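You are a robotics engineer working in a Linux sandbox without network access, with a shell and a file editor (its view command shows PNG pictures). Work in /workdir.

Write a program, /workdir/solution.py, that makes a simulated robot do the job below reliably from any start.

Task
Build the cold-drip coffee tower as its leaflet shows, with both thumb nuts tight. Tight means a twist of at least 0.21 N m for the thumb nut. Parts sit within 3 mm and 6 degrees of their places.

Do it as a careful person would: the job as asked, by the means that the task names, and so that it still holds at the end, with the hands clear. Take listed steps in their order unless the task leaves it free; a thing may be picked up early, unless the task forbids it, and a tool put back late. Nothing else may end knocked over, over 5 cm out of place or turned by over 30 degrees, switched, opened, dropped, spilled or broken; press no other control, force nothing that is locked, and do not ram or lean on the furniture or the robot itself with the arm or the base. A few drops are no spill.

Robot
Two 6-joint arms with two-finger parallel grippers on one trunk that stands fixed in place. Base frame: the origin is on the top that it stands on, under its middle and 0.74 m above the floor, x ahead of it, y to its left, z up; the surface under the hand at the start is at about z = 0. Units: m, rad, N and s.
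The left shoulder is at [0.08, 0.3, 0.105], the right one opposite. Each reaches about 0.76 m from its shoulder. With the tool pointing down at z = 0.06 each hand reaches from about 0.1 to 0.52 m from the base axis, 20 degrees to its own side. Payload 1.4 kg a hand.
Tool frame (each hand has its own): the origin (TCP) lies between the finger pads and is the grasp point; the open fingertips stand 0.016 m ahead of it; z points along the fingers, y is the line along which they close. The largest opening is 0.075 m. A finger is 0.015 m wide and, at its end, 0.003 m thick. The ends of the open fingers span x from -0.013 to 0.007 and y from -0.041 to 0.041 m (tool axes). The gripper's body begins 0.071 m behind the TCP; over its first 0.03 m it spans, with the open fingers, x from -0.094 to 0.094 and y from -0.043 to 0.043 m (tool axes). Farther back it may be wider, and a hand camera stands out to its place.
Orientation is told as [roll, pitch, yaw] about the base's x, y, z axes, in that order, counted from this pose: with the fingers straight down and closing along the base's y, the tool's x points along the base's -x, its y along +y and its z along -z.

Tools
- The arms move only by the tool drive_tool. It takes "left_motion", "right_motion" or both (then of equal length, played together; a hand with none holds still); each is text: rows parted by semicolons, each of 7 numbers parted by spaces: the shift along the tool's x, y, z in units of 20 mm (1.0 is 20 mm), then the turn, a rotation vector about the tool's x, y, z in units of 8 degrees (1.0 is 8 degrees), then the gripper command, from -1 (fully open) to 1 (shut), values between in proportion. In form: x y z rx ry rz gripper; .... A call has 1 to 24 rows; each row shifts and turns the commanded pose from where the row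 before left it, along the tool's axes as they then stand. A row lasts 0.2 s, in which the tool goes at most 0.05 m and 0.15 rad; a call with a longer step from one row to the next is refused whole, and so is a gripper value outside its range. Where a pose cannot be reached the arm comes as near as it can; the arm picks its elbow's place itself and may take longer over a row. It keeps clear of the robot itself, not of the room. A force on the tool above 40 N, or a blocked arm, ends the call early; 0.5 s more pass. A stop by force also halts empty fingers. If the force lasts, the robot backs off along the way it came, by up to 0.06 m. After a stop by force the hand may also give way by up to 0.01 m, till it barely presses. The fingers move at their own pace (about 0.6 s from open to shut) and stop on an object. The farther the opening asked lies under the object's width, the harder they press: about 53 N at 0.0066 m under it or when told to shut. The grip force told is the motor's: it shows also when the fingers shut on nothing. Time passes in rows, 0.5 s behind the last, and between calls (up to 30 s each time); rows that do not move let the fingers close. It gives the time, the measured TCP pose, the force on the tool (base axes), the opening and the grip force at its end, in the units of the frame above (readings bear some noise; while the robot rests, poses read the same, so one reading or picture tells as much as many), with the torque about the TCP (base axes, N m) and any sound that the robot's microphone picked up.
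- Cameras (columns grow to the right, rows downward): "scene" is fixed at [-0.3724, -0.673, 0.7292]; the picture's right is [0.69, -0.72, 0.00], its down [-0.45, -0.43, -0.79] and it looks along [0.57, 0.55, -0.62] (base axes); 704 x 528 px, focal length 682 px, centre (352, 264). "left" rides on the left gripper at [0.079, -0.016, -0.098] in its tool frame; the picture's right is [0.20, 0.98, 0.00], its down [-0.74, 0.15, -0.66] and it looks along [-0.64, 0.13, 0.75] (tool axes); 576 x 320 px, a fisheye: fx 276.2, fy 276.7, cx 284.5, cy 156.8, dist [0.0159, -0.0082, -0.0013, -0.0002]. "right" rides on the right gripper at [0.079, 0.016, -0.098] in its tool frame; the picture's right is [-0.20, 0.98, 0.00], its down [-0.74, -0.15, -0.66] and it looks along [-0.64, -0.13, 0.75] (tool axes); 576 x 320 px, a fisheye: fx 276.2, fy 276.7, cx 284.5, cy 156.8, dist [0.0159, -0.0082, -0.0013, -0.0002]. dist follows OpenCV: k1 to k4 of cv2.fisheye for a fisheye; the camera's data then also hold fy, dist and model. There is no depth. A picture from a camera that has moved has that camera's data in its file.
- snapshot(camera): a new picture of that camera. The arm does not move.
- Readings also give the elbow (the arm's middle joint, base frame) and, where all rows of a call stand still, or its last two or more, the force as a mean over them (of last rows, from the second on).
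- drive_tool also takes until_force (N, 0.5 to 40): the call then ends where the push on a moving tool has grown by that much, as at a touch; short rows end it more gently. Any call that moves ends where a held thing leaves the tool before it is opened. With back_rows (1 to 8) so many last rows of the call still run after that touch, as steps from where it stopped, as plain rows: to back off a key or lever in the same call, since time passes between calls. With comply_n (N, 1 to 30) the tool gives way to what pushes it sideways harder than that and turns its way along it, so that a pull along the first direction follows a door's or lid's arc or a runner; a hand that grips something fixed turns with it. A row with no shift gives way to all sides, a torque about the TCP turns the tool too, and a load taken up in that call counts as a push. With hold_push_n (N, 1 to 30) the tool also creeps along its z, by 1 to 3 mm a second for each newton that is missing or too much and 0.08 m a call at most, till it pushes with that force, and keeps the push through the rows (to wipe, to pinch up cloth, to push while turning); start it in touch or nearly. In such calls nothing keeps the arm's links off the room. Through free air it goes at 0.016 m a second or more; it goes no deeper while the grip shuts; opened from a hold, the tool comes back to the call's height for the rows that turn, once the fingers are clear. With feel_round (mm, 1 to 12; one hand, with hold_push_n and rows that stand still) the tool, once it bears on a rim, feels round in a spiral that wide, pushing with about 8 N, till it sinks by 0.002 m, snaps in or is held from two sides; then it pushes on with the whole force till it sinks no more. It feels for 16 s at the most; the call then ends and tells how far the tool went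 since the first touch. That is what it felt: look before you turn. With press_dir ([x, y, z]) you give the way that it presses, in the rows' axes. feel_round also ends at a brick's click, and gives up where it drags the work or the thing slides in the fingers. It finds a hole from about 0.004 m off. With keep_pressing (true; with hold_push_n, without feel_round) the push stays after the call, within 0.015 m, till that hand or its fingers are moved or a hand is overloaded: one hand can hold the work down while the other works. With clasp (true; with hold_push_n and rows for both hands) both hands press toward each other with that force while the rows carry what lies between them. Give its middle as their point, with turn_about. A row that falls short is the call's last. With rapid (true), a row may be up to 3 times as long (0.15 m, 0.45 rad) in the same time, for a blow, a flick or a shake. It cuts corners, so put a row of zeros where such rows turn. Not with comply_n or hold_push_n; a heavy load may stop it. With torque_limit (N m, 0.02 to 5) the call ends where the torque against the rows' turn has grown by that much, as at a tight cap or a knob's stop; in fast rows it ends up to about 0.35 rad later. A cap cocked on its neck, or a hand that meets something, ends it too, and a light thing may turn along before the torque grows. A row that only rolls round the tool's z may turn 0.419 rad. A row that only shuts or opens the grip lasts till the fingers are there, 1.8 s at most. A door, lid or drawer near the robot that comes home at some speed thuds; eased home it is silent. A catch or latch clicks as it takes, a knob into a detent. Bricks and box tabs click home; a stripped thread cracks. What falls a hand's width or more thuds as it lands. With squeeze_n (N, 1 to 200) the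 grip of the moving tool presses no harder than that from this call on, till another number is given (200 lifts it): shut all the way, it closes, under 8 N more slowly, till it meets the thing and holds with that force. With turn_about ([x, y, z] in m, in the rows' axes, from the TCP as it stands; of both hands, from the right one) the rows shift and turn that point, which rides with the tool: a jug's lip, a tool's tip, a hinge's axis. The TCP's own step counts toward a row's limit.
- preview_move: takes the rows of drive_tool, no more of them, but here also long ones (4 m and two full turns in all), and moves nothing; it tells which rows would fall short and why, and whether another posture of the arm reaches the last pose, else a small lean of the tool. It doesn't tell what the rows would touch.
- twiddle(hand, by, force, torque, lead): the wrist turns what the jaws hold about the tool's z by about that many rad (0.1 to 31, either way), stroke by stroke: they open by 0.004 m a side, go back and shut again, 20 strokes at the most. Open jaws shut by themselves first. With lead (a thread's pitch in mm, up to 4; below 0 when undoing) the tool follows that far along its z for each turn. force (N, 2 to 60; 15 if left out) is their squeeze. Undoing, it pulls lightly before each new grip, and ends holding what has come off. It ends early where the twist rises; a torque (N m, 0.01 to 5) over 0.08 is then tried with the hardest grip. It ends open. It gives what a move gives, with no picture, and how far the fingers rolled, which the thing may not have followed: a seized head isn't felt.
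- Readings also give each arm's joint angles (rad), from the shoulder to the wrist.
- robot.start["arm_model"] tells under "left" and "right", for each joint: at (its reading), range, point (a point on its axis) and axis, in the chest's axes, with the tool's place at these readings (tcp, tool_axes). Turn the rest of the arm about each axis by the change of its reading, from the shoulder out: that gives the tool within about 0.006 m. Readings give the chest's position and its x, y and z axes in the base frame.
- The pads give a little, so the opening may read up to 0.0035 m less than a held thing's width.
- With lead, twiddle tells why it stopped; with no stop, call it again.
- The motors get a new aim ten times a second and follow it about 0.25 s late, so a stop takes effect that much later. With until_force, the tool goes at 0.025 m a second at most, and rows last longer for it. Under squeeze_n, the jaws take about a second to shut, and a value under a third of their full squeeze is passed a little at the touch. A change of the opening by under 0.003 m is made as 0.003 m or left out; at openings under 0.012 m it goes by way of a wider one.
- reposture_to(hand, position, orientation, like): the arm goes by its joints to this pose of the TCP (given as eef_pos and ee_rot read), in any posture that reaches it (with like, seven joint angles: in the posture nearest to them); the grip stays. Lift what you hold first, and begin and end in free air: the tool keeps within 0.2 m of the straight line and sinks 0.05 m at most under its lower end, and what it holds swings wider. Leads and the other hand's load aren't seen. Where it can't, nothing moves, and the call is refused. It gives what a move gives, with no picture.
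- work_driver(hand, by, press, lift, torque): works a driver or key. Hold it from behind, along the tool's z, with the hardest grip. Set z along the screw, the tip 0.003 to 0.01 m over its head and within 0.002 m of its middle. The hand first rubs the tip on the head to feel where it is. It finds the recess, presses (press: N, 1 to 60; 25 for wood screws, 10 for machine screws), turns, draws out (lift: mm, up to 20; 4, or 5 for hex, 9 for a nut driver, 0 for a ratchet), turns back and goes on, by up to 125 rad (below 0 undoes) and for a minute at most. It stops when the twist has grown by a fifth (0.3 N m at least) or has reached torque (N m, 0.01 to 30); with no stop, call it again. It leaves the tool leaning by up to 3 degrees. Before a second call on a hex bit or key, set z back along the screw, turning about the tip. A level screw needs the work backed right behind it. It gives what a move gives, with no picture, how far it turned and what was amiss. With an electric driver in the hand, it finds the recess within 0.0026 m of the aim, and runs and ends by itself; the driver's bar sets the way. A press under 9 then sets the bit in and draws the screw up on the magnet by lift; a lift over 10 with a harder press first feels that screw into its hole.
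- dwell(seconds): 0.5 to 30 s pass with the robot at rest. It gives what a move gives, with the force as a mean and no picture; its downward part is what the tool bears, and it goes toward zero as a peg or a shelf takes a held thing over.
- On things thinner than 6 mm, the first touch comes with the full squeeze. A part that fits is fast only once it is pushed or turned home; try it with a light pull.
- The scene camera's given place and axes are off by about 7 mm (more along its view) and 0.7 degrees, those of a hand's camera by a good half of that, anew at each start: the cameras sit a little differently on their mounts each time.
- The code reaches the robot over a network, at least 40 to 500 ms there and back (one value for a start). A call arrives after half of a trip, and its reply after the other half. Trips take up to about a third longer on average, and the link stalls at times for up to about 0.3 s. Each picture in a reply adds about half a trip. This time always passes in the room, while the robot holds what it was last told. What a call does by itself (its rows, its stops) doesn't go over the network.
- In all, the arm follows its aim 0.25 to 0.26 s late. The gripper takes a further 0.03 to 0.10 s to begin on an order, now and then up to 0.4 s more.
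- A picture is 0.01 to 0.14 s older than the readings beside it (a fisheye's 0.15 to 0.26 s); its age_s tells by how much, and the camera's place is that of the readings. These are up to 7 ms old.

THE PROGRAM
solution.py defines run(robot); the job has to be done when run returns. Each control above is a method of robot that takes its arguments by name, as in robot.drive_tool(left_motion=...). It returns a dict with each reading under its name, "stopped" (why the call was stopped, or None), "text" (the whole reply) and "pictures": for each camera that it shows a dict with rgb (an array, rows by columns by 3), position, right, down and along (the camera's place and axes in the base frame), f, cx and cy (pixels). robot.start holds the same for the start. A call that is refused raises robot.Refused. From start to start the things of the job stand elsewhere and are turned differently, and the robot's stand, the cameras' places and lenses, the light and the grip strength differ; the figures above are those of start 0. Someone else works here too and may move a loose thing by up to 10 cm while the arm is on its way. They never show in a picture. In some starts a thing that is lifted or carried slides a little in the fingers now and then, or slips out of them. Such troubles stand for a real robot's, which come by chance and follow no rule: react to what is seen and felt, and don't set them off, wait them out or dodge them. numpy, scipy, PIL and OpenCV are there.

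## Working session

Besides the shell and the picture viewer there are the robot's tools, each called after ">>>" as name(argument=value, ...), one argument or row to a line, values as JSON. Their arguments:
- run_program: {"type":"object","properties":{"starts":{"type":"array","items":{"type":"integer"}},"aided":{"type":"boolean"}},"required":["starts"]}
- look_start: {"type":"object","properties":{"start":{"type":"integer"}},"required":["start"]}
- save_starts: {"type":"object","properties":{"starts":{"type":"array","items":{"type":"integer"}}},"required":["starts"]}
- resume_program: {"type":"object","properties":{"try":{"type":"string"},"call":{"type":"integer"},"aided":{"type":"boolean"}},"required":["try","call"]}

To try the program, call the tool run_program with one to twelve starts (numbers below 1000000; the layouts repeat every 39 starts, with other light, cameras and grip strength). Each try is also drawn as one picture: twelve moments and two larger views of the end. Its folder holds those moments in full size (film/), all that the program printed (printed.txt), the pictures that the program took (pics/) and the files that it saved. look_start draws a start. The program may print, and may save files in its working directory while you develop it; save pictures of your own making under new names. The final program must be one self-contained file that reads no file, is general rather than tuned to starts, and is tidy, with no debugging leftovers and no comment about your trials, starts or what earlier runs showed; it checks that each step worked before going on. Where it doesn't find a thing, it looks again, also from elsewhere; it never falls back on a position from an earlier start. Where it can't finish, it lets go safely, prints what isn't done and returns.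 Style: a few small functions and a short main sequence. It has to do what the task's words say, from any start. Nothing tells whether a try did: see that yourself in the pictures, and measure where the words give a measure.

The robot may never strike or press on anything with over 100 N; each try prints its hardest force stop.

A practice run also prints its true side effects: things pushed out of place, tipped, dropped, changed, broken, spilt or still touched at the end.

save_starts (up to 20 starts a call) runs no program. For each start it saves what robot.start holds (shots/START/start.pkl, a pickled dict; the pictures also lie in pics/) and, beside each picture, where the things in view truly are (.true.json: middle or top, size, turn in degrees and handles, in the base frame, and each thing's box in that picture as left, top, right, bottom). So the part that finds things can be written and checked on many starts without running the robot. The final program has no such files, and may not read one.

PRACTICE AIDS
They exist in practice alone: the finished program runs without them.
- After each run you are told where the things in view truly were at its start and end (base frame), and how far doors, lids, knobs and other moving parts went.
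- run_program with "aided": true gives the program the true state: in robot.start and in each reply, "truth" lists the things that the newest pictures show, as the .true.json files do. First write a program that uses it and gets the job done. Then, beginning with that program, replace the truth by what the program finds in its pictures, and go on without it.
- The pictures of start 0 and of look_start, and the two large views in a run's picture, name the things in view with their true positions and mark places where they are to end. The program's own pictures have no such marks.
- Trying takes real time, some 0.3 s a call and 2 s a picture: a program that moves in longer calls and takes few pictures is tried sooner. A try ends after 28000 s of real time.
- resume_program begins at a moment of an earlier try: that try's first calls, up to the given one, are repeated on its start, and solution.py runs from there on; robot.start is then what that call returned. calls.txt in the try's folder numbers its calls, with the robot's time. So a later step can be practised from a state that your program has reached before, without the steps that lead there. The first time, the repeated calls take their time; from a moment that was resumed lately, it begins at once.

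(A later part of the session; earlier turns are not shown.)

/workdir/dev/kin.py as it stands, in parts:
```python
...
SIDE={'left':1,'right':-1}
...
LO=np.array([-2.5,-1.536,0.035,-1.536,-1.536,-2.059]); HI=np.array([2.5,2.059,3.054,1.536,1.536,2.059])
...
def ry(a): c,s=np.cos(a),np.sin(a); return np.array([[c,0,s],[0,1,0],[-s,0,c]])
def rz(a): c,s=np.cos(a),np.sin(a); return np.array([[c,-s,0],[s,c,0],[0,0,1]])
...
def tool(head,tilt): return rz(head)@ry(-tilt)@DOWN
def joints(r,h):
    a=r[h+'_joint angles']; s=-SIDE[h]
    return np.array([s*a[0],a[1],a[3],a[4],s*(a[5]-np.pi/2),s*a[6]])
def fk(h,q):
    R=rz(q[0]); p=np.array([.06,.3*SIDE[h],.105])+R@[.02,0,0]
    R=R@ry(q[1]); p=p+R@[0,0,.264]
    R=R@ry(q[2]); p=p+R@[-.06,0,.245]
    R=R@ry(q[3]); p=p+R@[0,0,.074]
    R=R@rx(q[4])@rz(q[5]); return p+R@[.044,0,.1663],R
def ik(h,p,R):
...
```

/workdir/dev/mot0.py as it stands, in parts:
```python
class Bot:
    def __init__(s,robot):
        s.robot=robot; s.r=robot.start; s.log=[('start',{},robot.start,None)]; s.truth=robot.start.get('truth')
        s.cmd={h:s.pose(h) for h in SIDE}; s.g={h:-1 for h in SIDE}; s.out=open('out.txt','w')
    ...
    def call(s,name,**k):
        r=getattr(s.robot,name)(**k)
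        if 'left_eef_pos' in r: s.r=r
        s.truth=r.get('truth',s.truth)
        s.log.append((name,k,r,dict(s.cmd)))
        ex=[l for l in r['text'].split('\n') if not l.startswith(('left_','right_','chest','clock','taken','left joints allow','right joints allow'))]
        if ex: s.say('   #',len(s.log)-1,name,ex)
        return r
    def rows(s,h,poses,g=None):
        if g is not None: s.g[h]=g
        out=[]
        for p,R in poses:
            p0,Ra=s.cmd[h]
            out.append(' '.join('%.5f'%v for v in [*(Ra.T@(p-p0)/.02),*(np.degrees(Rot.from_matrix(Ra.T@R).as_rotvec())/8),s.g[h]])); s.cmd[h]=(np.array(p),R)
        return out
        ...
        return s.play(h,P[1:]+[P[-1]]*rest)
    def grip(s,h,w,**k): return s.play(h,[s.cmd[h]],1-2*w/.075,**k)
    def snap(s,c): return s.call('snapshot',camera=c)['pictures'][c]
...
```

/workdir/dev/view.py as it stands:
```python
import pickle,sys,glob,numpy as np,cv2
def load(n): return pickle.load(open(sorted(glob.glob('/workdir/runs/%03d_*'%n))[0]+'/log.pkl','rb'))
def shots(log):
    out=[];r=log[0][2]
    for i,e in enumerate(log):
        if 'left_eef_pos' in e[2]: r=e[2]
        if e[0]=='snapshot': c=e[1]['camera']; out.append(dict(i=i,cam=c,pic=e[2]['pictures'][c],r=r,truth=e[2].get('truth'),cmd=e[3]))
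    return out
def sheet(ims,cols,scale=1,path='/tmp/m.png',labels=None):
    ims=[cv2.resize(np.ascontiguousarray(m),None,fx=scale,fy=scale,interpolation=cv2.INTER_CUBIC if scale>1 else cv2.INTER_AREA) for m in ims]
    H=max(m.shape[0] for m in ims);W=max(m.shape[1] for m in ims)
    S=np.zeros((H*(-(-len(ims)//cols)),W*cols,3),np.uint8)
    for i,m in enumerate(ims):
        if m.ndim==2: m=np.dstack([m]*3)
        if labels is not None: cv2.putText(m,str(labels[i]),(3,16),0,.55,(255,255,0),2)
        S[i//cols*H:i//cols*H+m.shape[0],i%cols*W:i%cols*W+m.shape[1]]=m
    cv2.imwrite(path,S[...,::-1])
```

View /tmp/m.png

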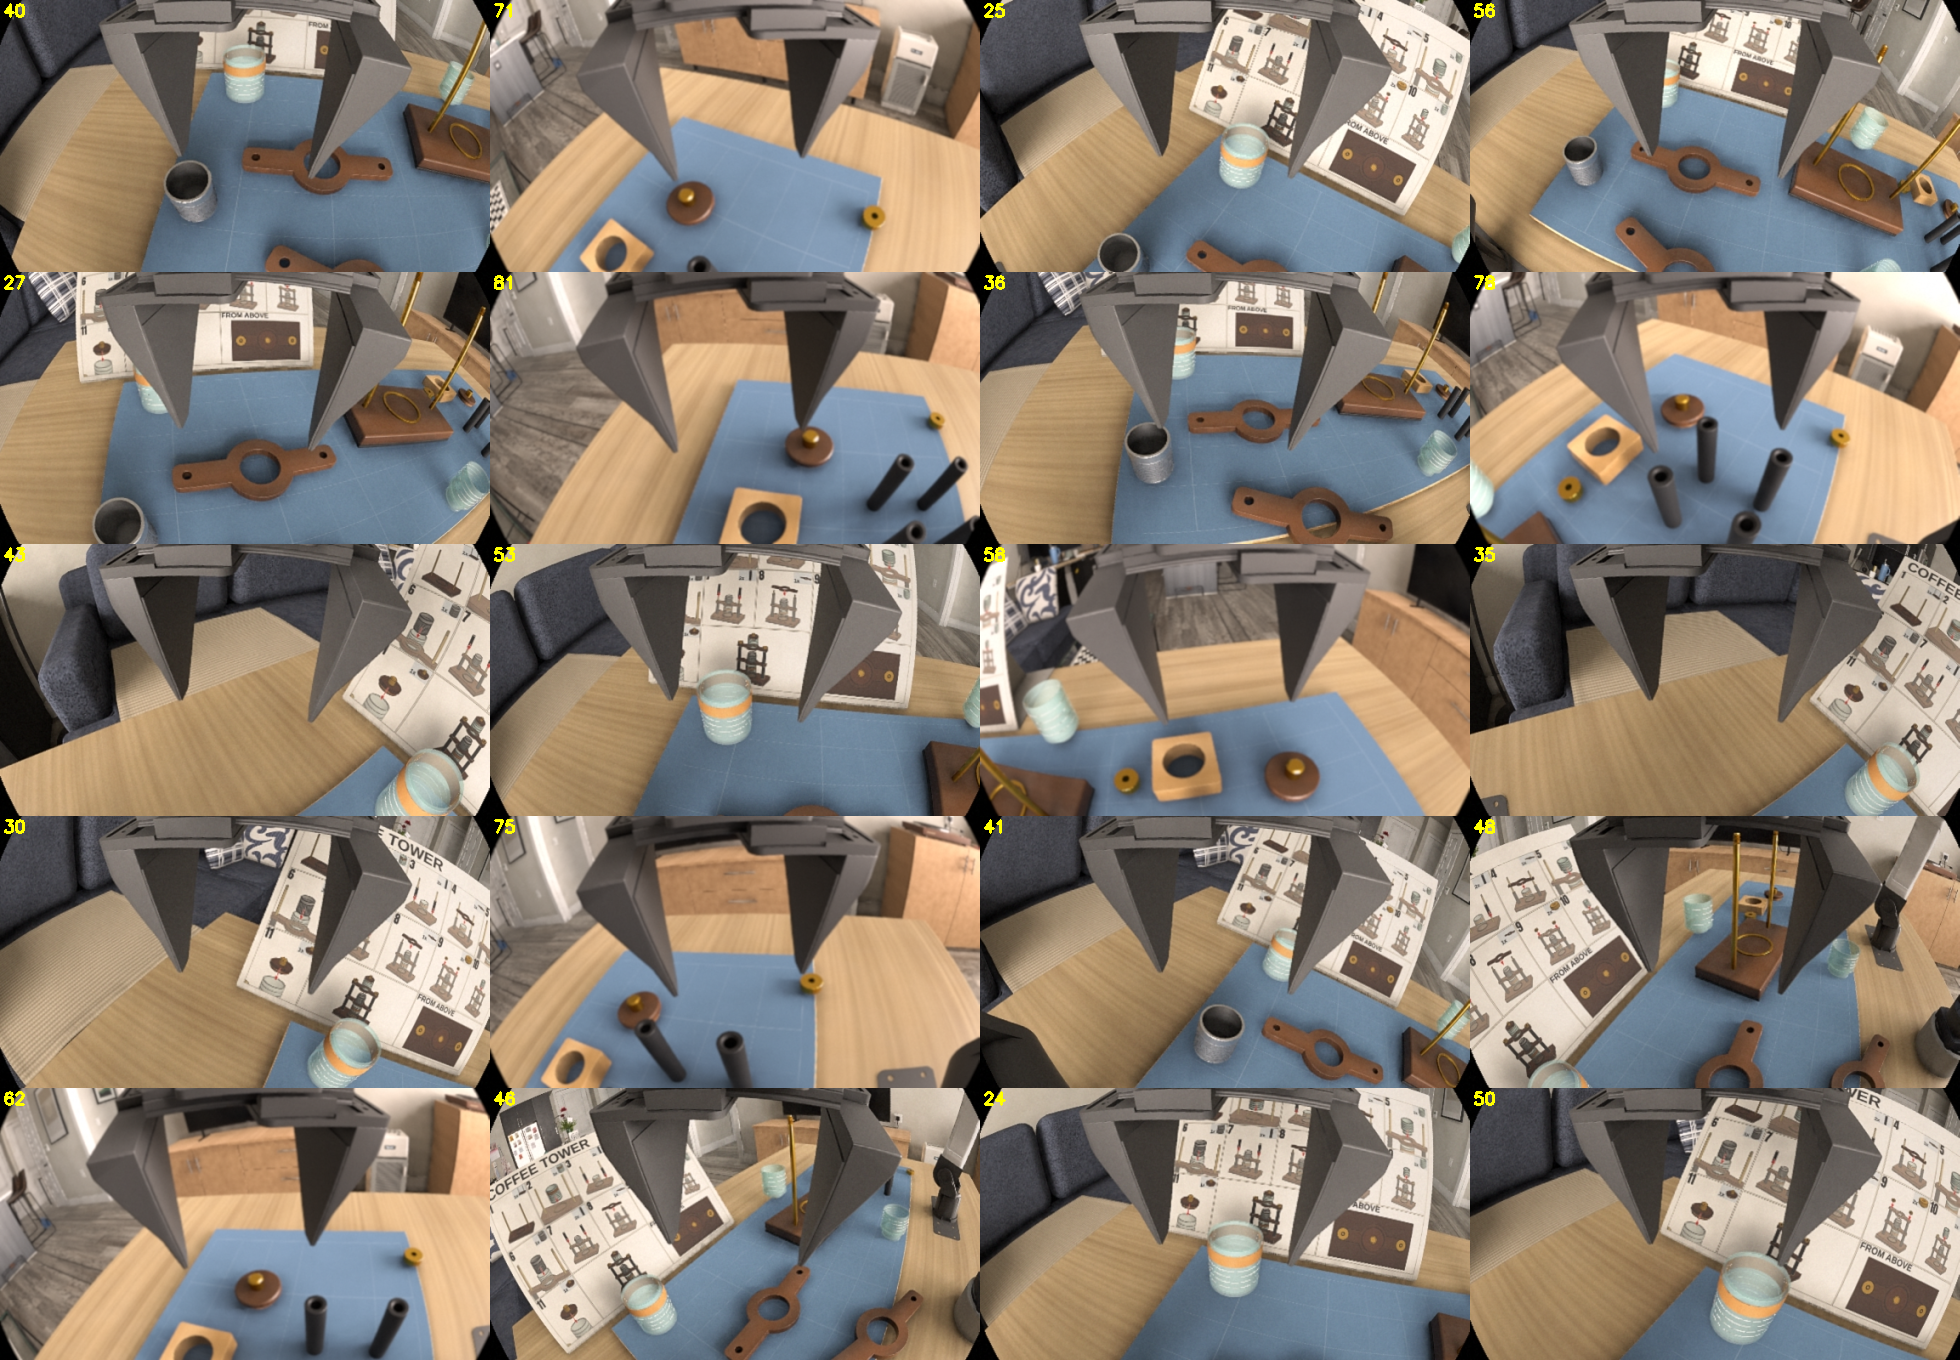

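```bash
cd /workdir; cat > dev/ba.py <<'E'
import sys; sys.path.insert(0,'/workdir/dev')
from view import *; from kin import *
import scipy.sparse as sp, scipy.sparse.linalg as sl
def rays(pic,uv):
    x=(uv[:,0]-pic['cx'])/pic['f']; y=(uv[:,1]-pic['cy'])/pic.get('fy',pic['f'])
    if 'dist' not in pic: v=np.c_[x,y,np.ones(len(x))]; return v/np.linalg.norm(v,axis=1)[:,None]
    rd=np.hypot(x,y)+1e-12; k=pic['dist']; t=rd.copy()
    for _ in range(12): t=rd/(1+k[0]*t**2+k[1]*t**4+k[2]*t**6+k[3]*t**8)
    return np.c_[x/rd*np.sin(t),y/rd*np.sin(t),np.cos(t)]
def proj(pic,X):
    if 'dist' not in pic: return X[:,:2]/X[:,2:]*pic['f']+[pic['cx'],pic['cy']]
    r=np.hypot(X[:,0],X[:,1])+1e-12; t=np.arctan2(r,X[:,2]); k=pic['dist']; d=t*(1+k[0]*t**2+k[1]*t**4+k[2]*t**6+k[3]*t**8)/r
    return np.c_[X[:,0]*d*pic['f']+pic['cx'],X[:,1]*d*pic['fy']+pic['cy']]
def campose(p): return np.array(p['position']),Rot.from_matrix(np.c_[p['right'],p['down'],p['along']]).as_matrix()
def skew(v):
    S=np.zeros(v.shape[:-1]+(3,3)); S[...,0,1]=-v[...,2];S[...,0,2]=v[...,1];S[...,1,2]=-v[...,0]; return S-np.swapaxes(S,-1,-2)
def solve(S):
    sift=cv2.SIFT_create(1500,contrastThreshold=.012,enable_precise_upscale=True); F=[]
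    for s in S:
        m=np.full((320,576),255,np.uint8)
        poly=np.array([[85,240],[212,100],[222,110],[195,290],[335,275],[348,135],[368,128],[465,270],[465,320],[110,320]])
        if s['cam']=='right': poly[:,0]=570-poly[:,0]
        cv2.fillPoly(m,[poly],0); m=cv2.erode(m,np.ones((15,15))); m[:,:30]=0; m[:,-35:]=0
        k,d=sift.detectAndCompute(cv2.cvtColor(s['pic']['rgb'],cv2.COLOR_RGB2GRAY),m)
        F.append((rays(s['pic'],np.array([q.pt for q in k])),np.sqrt(d/d.sum(1)[:,None])))
    C=np.array([campose(s['pic'])[0] for s in S]);R=np.array([campose(s['pic'])[1] for s in S])
    par={}
    def find(a):
        while par.setdefault(a,a)!=a: a=par[a]
        return a
    for i in range(len(S)):
        for j in range(i):
            if R[i][:,2]@R[j][:,2]<.5: continue
            D=2-2*F[i][1]@F[j][1].T; b=D.argmin(1); two=np.partition(D,1,axis=1)[:,:2]
            a=np.where((two[:,0]<.55*two[:,1])&(D.argmin(0)[b]==np.arange(len(b))))[0]; b=b[a]
            if len(a)<15: continue
            u=F[i][0][a];v=F[j][0][b]
            E,m=cv2.findEssentialMat(u[:,:2]/u[:,2:],v[:,:2]/v[:,2:],np.eye(3),cv2.RANSAC,.999,.004)
            if m is None or m.sum()<15: continue
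            for x,y in zip(a[m[:,0]>0],b[m[:,0]>0]): par[find((i,x))]=find((j,y))
    T={}
    for a in list(par): T.setdefault(find(a),[]).append(a)
    T=[t for t in T.values() if len(t)>=3 and len({a[0] for a in t})==len(t)]
    ci=np.array([a[0] for t in T for a in t]);pi=np.array([n for n,t in enumerate(T) for a in t]);U=np.array([F[a[0]][0][a[1]] for t in T for a in t])
    print(len(T),'tracks',np.bincount(ci))
    W=np.einsum('nij,nj->ni',R[ci],U); X=np.zeros((len(T),3))
    for n in range(len(T)):
        k=np.where(pi==n)[0]; cand=C[ci[k[0]]]+np.geomspace(.12,6,40)[:,None]*W[k[0]]
        d=cand[:,None]-C[ci[k]]; d/=np.linalg.norm(d,axis=2)[...,None]; X[n]=cand[np.linalg.norm(d-W[k],axis=2).sum(1).argmin()]
    C0,R0=C.copy(),R.copy(); N=len(S)
    for it in range(70):
        d=X[pi]-C[ci]; L=np.linalg.norm(d,axis=1); d/=L[:,None]; W=np.einsum('nij,nj->ni',R[ci],U); e=d-W; en=np.linalg.norm(e,axis=1)
        sc=max(.0015,.06*.85**it); w=1/np.sqrt(1+(en/sc)**2)/sc
        P=(np.eye(3)-d[:,:,None]*d[:,None])/L[:,None,None]
        J=np.concatenate([-P,skew(W),P],2)*w[:,None,None]
        cols=np.concatenate([ci[:,None]*6+np.arange(6),6*N+pi[:,None]*3+np.arange(3)],1)
        A=sp.csr_matrix((J.ravel(),(np.repeat(np.arange(3*len(e)),9),np.repeat(cols,3,0).ravel())),shape=(3*len(e),6*N+3*len(X)))
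        pw=np.r_[np.tile([1/.02**2]*3+[1/.1**2]*3,N),np.repeat(4/np.linalg.norm(X-C.mean(0),axis=1).clip(.3)**2,3)]
        g=A.T@(e*w[:,None]).ravel(); g[:6*N]+=pw[:6*N]*np.c_[C-C0,Rot.from_matrix(R@R0.transpose(0,2,1)).as_rotvec()].ravel()
        H=(A.T@A+sp.diags(pw)).tocsr(); B=H[:6*N,6*N:]; Hp=H[6*N:,6*N:].tobsr((3,3)); Hp.data=np.linalg.inv(Hp.data); BH=B@Hp
        xc=-np.linalg.solve((H[:6*N,:6*N]-BH@B.T).toarray(),g[:6*N]-BH@g[6*N:]); xp=-Hp@(g[6*N:]+B.T@xc)
        xc=xc.reshape(N,6); C+=xc[:,:3]; R=Rot.from_rotvec(xc[:,3:]).as_matrix()@R; X+=xp.reshape(-1,3)
    print('median px',np.median(en)*276)
    return C,R,X,np.bincount(ci,en<.004,N)
if __name__=='__main__':
    S=shots(load(6))[21:]
    C,R,X,n=solve(S); pickle.dump((C,R,X,n),open('/tmp/ba6.pkl','wb')); print(n)
E
time python3 dev/ba.py
cat > /tmp/an.py <<'E'
import sys; sys.path.insert(0,'/workdir/dev')
from ba import *
from scipy.optimize import least_squares
np.set_printoptions(precision=1,suppress=True,linewidth=170)
S=shots(load(6))[21:]; C,R,X,n=pickle.load(open('/tmp/ba6.pkl','rb'))
for h in SIDE:
    I=[i for i,s in enumerate(S) if s['cam']==h and n[i]>40]
    Q=np.array([joints(S[i]['r'],h) for i in I])
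    M=[(fk(h,q)[1].T@(campose(S[i]['pic'])[0]-fk(h,q)[0]),fk(h,q)[1].T@campose(S[i]['pic'])[1]) for i,q in zip(I,Q)]
    mp=np.mean([m[0] for m in M],0); mR=Rot.from_matrix([m[1] for m in M]).mean().as_matrix(); print(h,mp*1e3,np.std([m[0] for m in M],0)*1e3)
    def res(x,g):
        G=Rot.from_rotvec(x[:3]).as_matrix(); o=[]
        for i,q in zip(I,Q):
            p,T=fk(h,q+x[7:13]+g*x[19:25]*grav(h,q)); c=p+T@(mp+x[13:16]); T=T@Rot.from_rotvec(x[16:19]).as_matrix()@mR
            o.append(np.r_[(G@C[i]*(1+x[6])+x[3:6]-c)*1e3,Rot.from_matrix(G@R[i]@T.T).as_rotvec()*300])
        return np.r_[np.ravel(o),x[:7]/.05,x[7:13]/.05,x[13:16]/.004,x[16:19]/.007,x[19:]/1]
    def grav(h,q):
        def z(q): p,T=fk(h,q); return (p+T@[-.04,0,-.1])[2]
        return np.array([-(z(q+np.eye(6)[k]*1e-4)-z(q))/1e-4 for k in range(6)])
    for g in (0,1):
        o=least_squares(res,np.zeros(25),args=(g,),loss='soft_l1'); x=o.x*1e3; r=o.fun[:-25].reshape(-1,6)
        print('gauge',x[:7],'off',x[7:13],'mount',x[13:19],'grav',x[19:],'\n rms mm,mrad',r.std(0)*[1,1,1,3.3,3.3,3.3])
    x=o.x; G=Rot.from_rotvec(x[:3]).as_matrix()
    for i,q in list(zip(I,Q))[:22]:
        T=G@R[i]@(Rot.from_rotvec(x[16:19]).as_matrix()@mR).T; p=G@C[i]*(1+x[6])+x[3:6]-T@(mp+x[13:16])
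        print(i,int(n[i]),(ik(h,p,T)-q)*1e3,'lag',(q-ik(h,*S[i]['cmd'][h]))*1e3,'q',q)
E
python3 /tmp/an.py
```

```text
3163 tracks [121 167 101 191 162 277  94 225 154 224 365 239 258 312 166  52 202 181
 279  39 159 325 117 342 372 291 292 150 195 181 369 291 120 210 308  81
 426 245 246 429 199 266 331 366 198 191 351 508 269 157 239 407 385 523
  72 305 518 138 553 419 238 297 130 340 429 386 554 406 471 570 609 238]
median px 0.2216729157325825
[102. 149.  87. 164. 146. 248.  86. 209. 136. 202. 344. 211. 233. 288.
 146.  44. 191. 160. 250.  33. 137. 299. 101. 314. 335. 258. 264. 129.
 180. 159. 339. 260. 101. 190. 282.  67. 363. 217. 218. 386. 175. 239.
 300. 330. 172. 156. 306. 455. 230. 133. 215. 363. 343. 476.  54. 277.
 482. 114. 494. 364. 217. 258. 109. 305. 378. 335. 488. 362. 411. 528.
 559. 198.]
left [ 78.4 -16.4 -98.2] [0.2 0.2 0.2]
gauge [ -7.7 -19.1  -3.1   5.   -6.5  -5.1   5.5] off [  1.1   0.5  -0.9 -18.3   1.8 -29.7] mount [ 0.6 -1.1  0.5 -2.2  1.6 -0.1] grav [0. 0. 0. 0. 0. 0.] 
 rms mm,mrad [0.6 0.5 0.5 2.  3.1 3.3]
gauge [ -7.3 -17.7  -3.3   4.3  -6.7  -6.9   6.3] off [  1.1  -6.   -0.4 -20.2   2.6 -29.4] mount [ 0.8 -1.2  1.7 -2.7 -0.6 -0.1] grav [  0.   24.2  10.6  42.2 173.1 866.5] 
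 rms mm,mrad [0.5 0.5 0.5 1.6 2.3 3.2]
0 102 [  1.   -3.1   9.2 -26.2  -3.  -33.8] lag [  4.9 -14.  -20.5  -0.7 -19.6 -17.3] q [-0.3  0.1  1.7  1.3  0.5  1.1]
1 149 [  1.9   2.8   1.9 -18.8  -1.9 -30.3] lag [  4.7 -14.   16.1 -12.7  14.5  15.9] q [-0.4  0.3  1.1  1.4  0.4  0.7]
2 87 [ -5.   -4.8  10.6 -27.1   0.4 -34.7] lag [-12.7   4.7 -15.3  17.5  10.2 -24.3] q [-0.4 -0.3  2.   1.2  0.3  0.8]
3 164 [  3.7   0.6   1.9 -20.4   5.5 -29.1] lag [  5.9 -14.2  19.1   2.2  14.5  18.9] q [-0.4  0.1  1.7  1.2 -0.2 -0.5]
4 146 [ -2.3  -1.    7.2 -25.4  -1.5 -29.2] lag [ -8.2 -16.8  18.5  -9.5 -15.3  16.3] q [-0.3  0.1  1.5  1.5 -0.  -0.7]
5 248 [  8.9 -12.6  -0.1 -15.5   6.5 -21.8] lag [ -3.7   6.2 -15.6  -6.1 -10.1 -14.8] q [ 0.1 -0.7  1.8  1.5  0.1  0.4]
6 86 [  4.2   0.2   3.5 -19.4   4.  -26.2] lag [  0.9 -12.3  25.7   7.8   8.    7.5] q [-0.5  0.   1.8  1.3  0.1 -0.1]
7 209 [  1.3   2.4   2.  -18.4   0.8 -25.9] lag [ -5.7  10.6  19.1  -9.8 -16.3 -17.2] q [ 0.4 -0.2  1.7  1.4  0.3  0.3]
8 136 [  3.2   0.7   2.3 -15.2   5.1 -29.7] lag [  6.6 -12.2 -16.6  11.   15.8  14.7] q [ 0.1 -0.1  2.   0.7 -0.2 -0.6]
9 202 [ -1.6   1.5   2.3 -18.1  -0.3 -31.7] lag [ -9.  -17.5  23.7 -15.  -19.2 -22.4] q [ 0.2  0.1  1.5  1.3  0.2 -0. ]
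10 344 [  4.3   3.4   0.1 -17.1  -0.7 -29.6] lag [  4.4  12.6  20.9 -13.5 -15.7 -17.3] q [-0.2 -0.   1.4  1.4  0.2  0.8]
11 211 [  2.4   2.    0.9 -17.6   3.5 -28.8] lag [  1.6 -10.4 -20.1  13.9  11.9  12.6] q [-0.4  0.2  1.4  1.2  0.2  0.4]
12 233 [ -0.7   2.    3.1 -19.    4.3 -26. ] lag [ -9.3  19.3 -22.6  18.8   7.3   8.3] q [-0.1 -0.   1.7  1.   0.2  0.2]
13 288 [  2.8   0.7   5.3 -20.1   5.1 -30.3] lag [ -1.8 -19.4  21.8 -16.5  12.3  10.7] q [-0.4  0.1  1.4  1.2 -0.3 -0.2]
14 146 [ -2.    0.5   0.9 -17.1   0.6 -26.7] lag [ -8.8  11.9 -11.1   3.5 -16.2   8.7] q [ 0.3 -0.3  2.   1.2  0.  -0.5]
15 44 [  5.1   0.9  -4.5 -12.6  -0.7 -28.8] lag [  5.8  13.  -14.1 -16.2 -13.6 -18.9] q [-0.6 -0.3  2.   1.3  0.  -0.2]
16 191 [ -2.1   4.7  -2.4 -15.7   6.3 -29.4] lag [ -8.1 -12.3  19.1  13.   18.5   9. ] q [-0.1  0.   1.5  1.3 -0.4 -0.9]
17 160 [  3.    1.2   1.9 -19.3   4.4 -29.9] lag [  5.5 -12.3 -11.3  10.7 -13.3 -17.6] q [-0.5  0.2  1.5  1.1 -0.3 -0.4]
18 250 [ -1.3   3.3   4.2 -19.3   2.1 -29.7] lag [ -8.   23.4  22.4 -13.9 -17.2 -17.6] q [-0.2  0.2  1.5  1.1  0.1  0.5]
20 137 [  1.3  -1.3   1.5 -17.4  -0.1 -25.5] lag [-10.8   5.8 -15.9  13.1 -15.1   8.4] q [-0.1 -0.6  2.1  1.3  0.1 -0.4]
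21 299 [  2.1  -0.8   0.7 -15.8   2.1 -28.5] lag [ -9.4  -9.4  21.9 -11.2 -13.3 -21.4] q [ 0.3 -0.5  1.8  1.4  0.1  0.1]
22 101 [  2.7  -0.2   2.  -19.2   4.6 -30.5] lag [  3.  -12.8  20.   13.6  17.   15.5] q [ 0.1  0.1  1.7  1.3 -0.1 -0.7]
right [ 79.   16.  -97.2] [0.2 0.1 0.2]
gauge [ -0.8 -12.    1.3   8.1   5.5  -5.3   3.9] off [  1.1   2.9  24.6 -43.6  -2.6  34.7] mount [ 1.   3.6 -6.6 -1.2 -2.7 -0.4] grav [0. 0. 0. 0. 0. 0.] 
 rms mm,mrad [1.  1.1 1.3 2.3 1.6 2.9]
gauge [ -0.5 -11.4   1.7   7.7   6.1  -6.6   4.3] off [  2.   -0.1  26.5 -47.4  -2.7  35.2] mount [ 1.3  3.6 -5.8 -1.1 -3.9 -0.4] grav [ -0.    9.5   4.5  60.5  61.9 267.6] 
 rms mm,mrad [1.  1.1 1.3 1.9 1.3 2.9]
36 363 [ -6.5   4.2  16.5 -34.7  -6.4  26.8] lag [  5.9   8.2 -11.8 -14.3  10.8  10.5] q [-0.7 -0.4  1.6  1.4 -0.3 -0.5]
37 217 [  4.3   3.8  23.7 -43.   -3.9  35.9] lag [ -8.7 -10.2  17.3  11.4  -8.6 -15.7] q [-0.2  0.1  1.6  1.3 -0.  -0.2]
38 218 [  5.5   0.9  30.  -44.8  -3.   38.7] lag [ -8.    7.8  -9.8 -18.9 -18.8 -26.1] q [-0.2 -0.4  1.7  1.4  0.5  0.8]
39 386 [  3.1   3.4  24.7 -43.    0.1  39.5] lag [ -5.1 -14.   21.2 -11.8  10.8  18.1] q [-0.1  0.2  1.2  1.5  0.1  0.3]
40 175 [ -0.3  -8.8  42.3 -44.8  -2.5  29.8] lag [  7.3 -27.2  26.3   9.3  16.4  13.3] q [-0.5  0.4  1.2  1.3 -0.5 -0.9]
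41 239 [  3.    3.8  28.2 -45.   -3.5  37.3] lag [ -6.8  15.1 -12.4   8.8 -12.5 -17.8] q [-0.3 -0.1  1.8  1.2  0.1  0.8]
42 300 [  5.3   3.5  30.7 -47.9  -6.1  36.7] lag [  2.    7.6  27.4 -16.1 -11.5   7.6] q [-0.4 -0.2  1.7  1.3  0.2  0.3]
43 330 [ -1.5  -4.4  36.6 -50.5  -4.6  34.2] lag [ -4.6 -13.3  23.9 -14.1 -12.1  -1.8] q [-0.2  0.1  1.4  1.5  0.3  0.3]
44 172 [  8.9  -3.1  13.8 -30.6   1.9  40.6] lag [  8.1  11.2 -10.1  10.2  17.4  17.5] q [-0.4 -0.2  2.   1.2 -0.5 -0.9]
45 156 [-12.2  10.7  14.1 -35.4 -10.7  20.2] lag [  5.4   3.  -10.6 -15.1 -10.   11.9] q [-0.9 -0.7  2.2  1.2 -0.4 -0.9]
46 306 [  2.9   7.6  23.3 -45.4  -3.9  30.8] lag [  8.8 -14.1  24.4 -15.3  -8.4 -12.9] q [-1.  -0.1  1.6  1.3 -0.2 -0.6]
47 455 [ -1.2   2.6  28.6 -43.1  -2.3  34.1] lag [ -2.2 -27.6  28.1  10.6 -10.6 -12.6] q [-0.5  0.3  1.1  1.3 -0.2 -0.3]
48 230 [  2.7  -0.1  35.2 -49.4  -7.   32. ] lag [  8.1  11.7  -7.3  14.2  -8.3 -13.9] q [-0.7 -0.2  1.7  1.2  0.1  0.4]
49 133 [  4.4  -2.5  39.6 -49.7  -1.3  33.5] lag [  1.3  12.4 -13.1  10.6   4.3 -23.4] q [-0.9 -0.3  1.8  1.2  0.1  0.6]
50 215 [  1.7   0.5  36.  -54.1   0.3  37.2] lag [ -7.8 -13.2  24.3 -11.1  11.2  12.2] q [-0.6  0.   1.6  1.4 -0.1  0.2]
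51 363 [ -3.4   3.9  25.1 -42.   -5.8  36.1] lag [ -4.3 -19.4  26.1   7.8 -10.8  12. ] q [-0.3  0.4  1.2  1.3 -0.  -0.2]
52 343 [ 14.   -0.6  32.9 -47.2   3.7  40.7] lag [  7.4   3.8  -4.9 -14.6  -1.7 -16.4] q [-0.8 -0.4  1.6  1.4  0.   0. ]
53 476 [ -3.9   1.8  27.  -42.1  -6.8  32.7] lag [ -0.3 -16.4  29.    7.8  -8.6 -11.3] q [-0.4  0.   1.4  1.2  0.1  0.3]
54 54 [ 10.1   0.6  38.7 -55.7   1.7  38.3] lag [  2.7   9.5 -13.7 -11.5   8.5 -18.8] q [-0.6 -0.4  2.1  1.3  0.1  0.5]
55 277 [  5.8   1.   32.8 -49.    0.1  36.9] lag [ -9.5 -11.4  28.9 -18.1   2.6  -1.2] q [-0.8 -0.4  1.8  1.3 -0.   0.2]
56 482 [ -0.7   3.4  30.1 -44.8  -6.   34.5] lag [ -3.9 -16.2  22.5  10.8 -14.9  -9. ] q [-0.4  0.2  1.2  1.2  0.3  0.3]
57 114 [ -1.8   3.9  31.1 -52.5   0.   34.5] lag [ -3.4   6.5  -1.7 -16.   13.5 -18.9] q [-0.2 -0.1  1.9  1.4  0.1  0.6]
real	0m39.416s
user	0m46.080s
sys	0m2.049s
```

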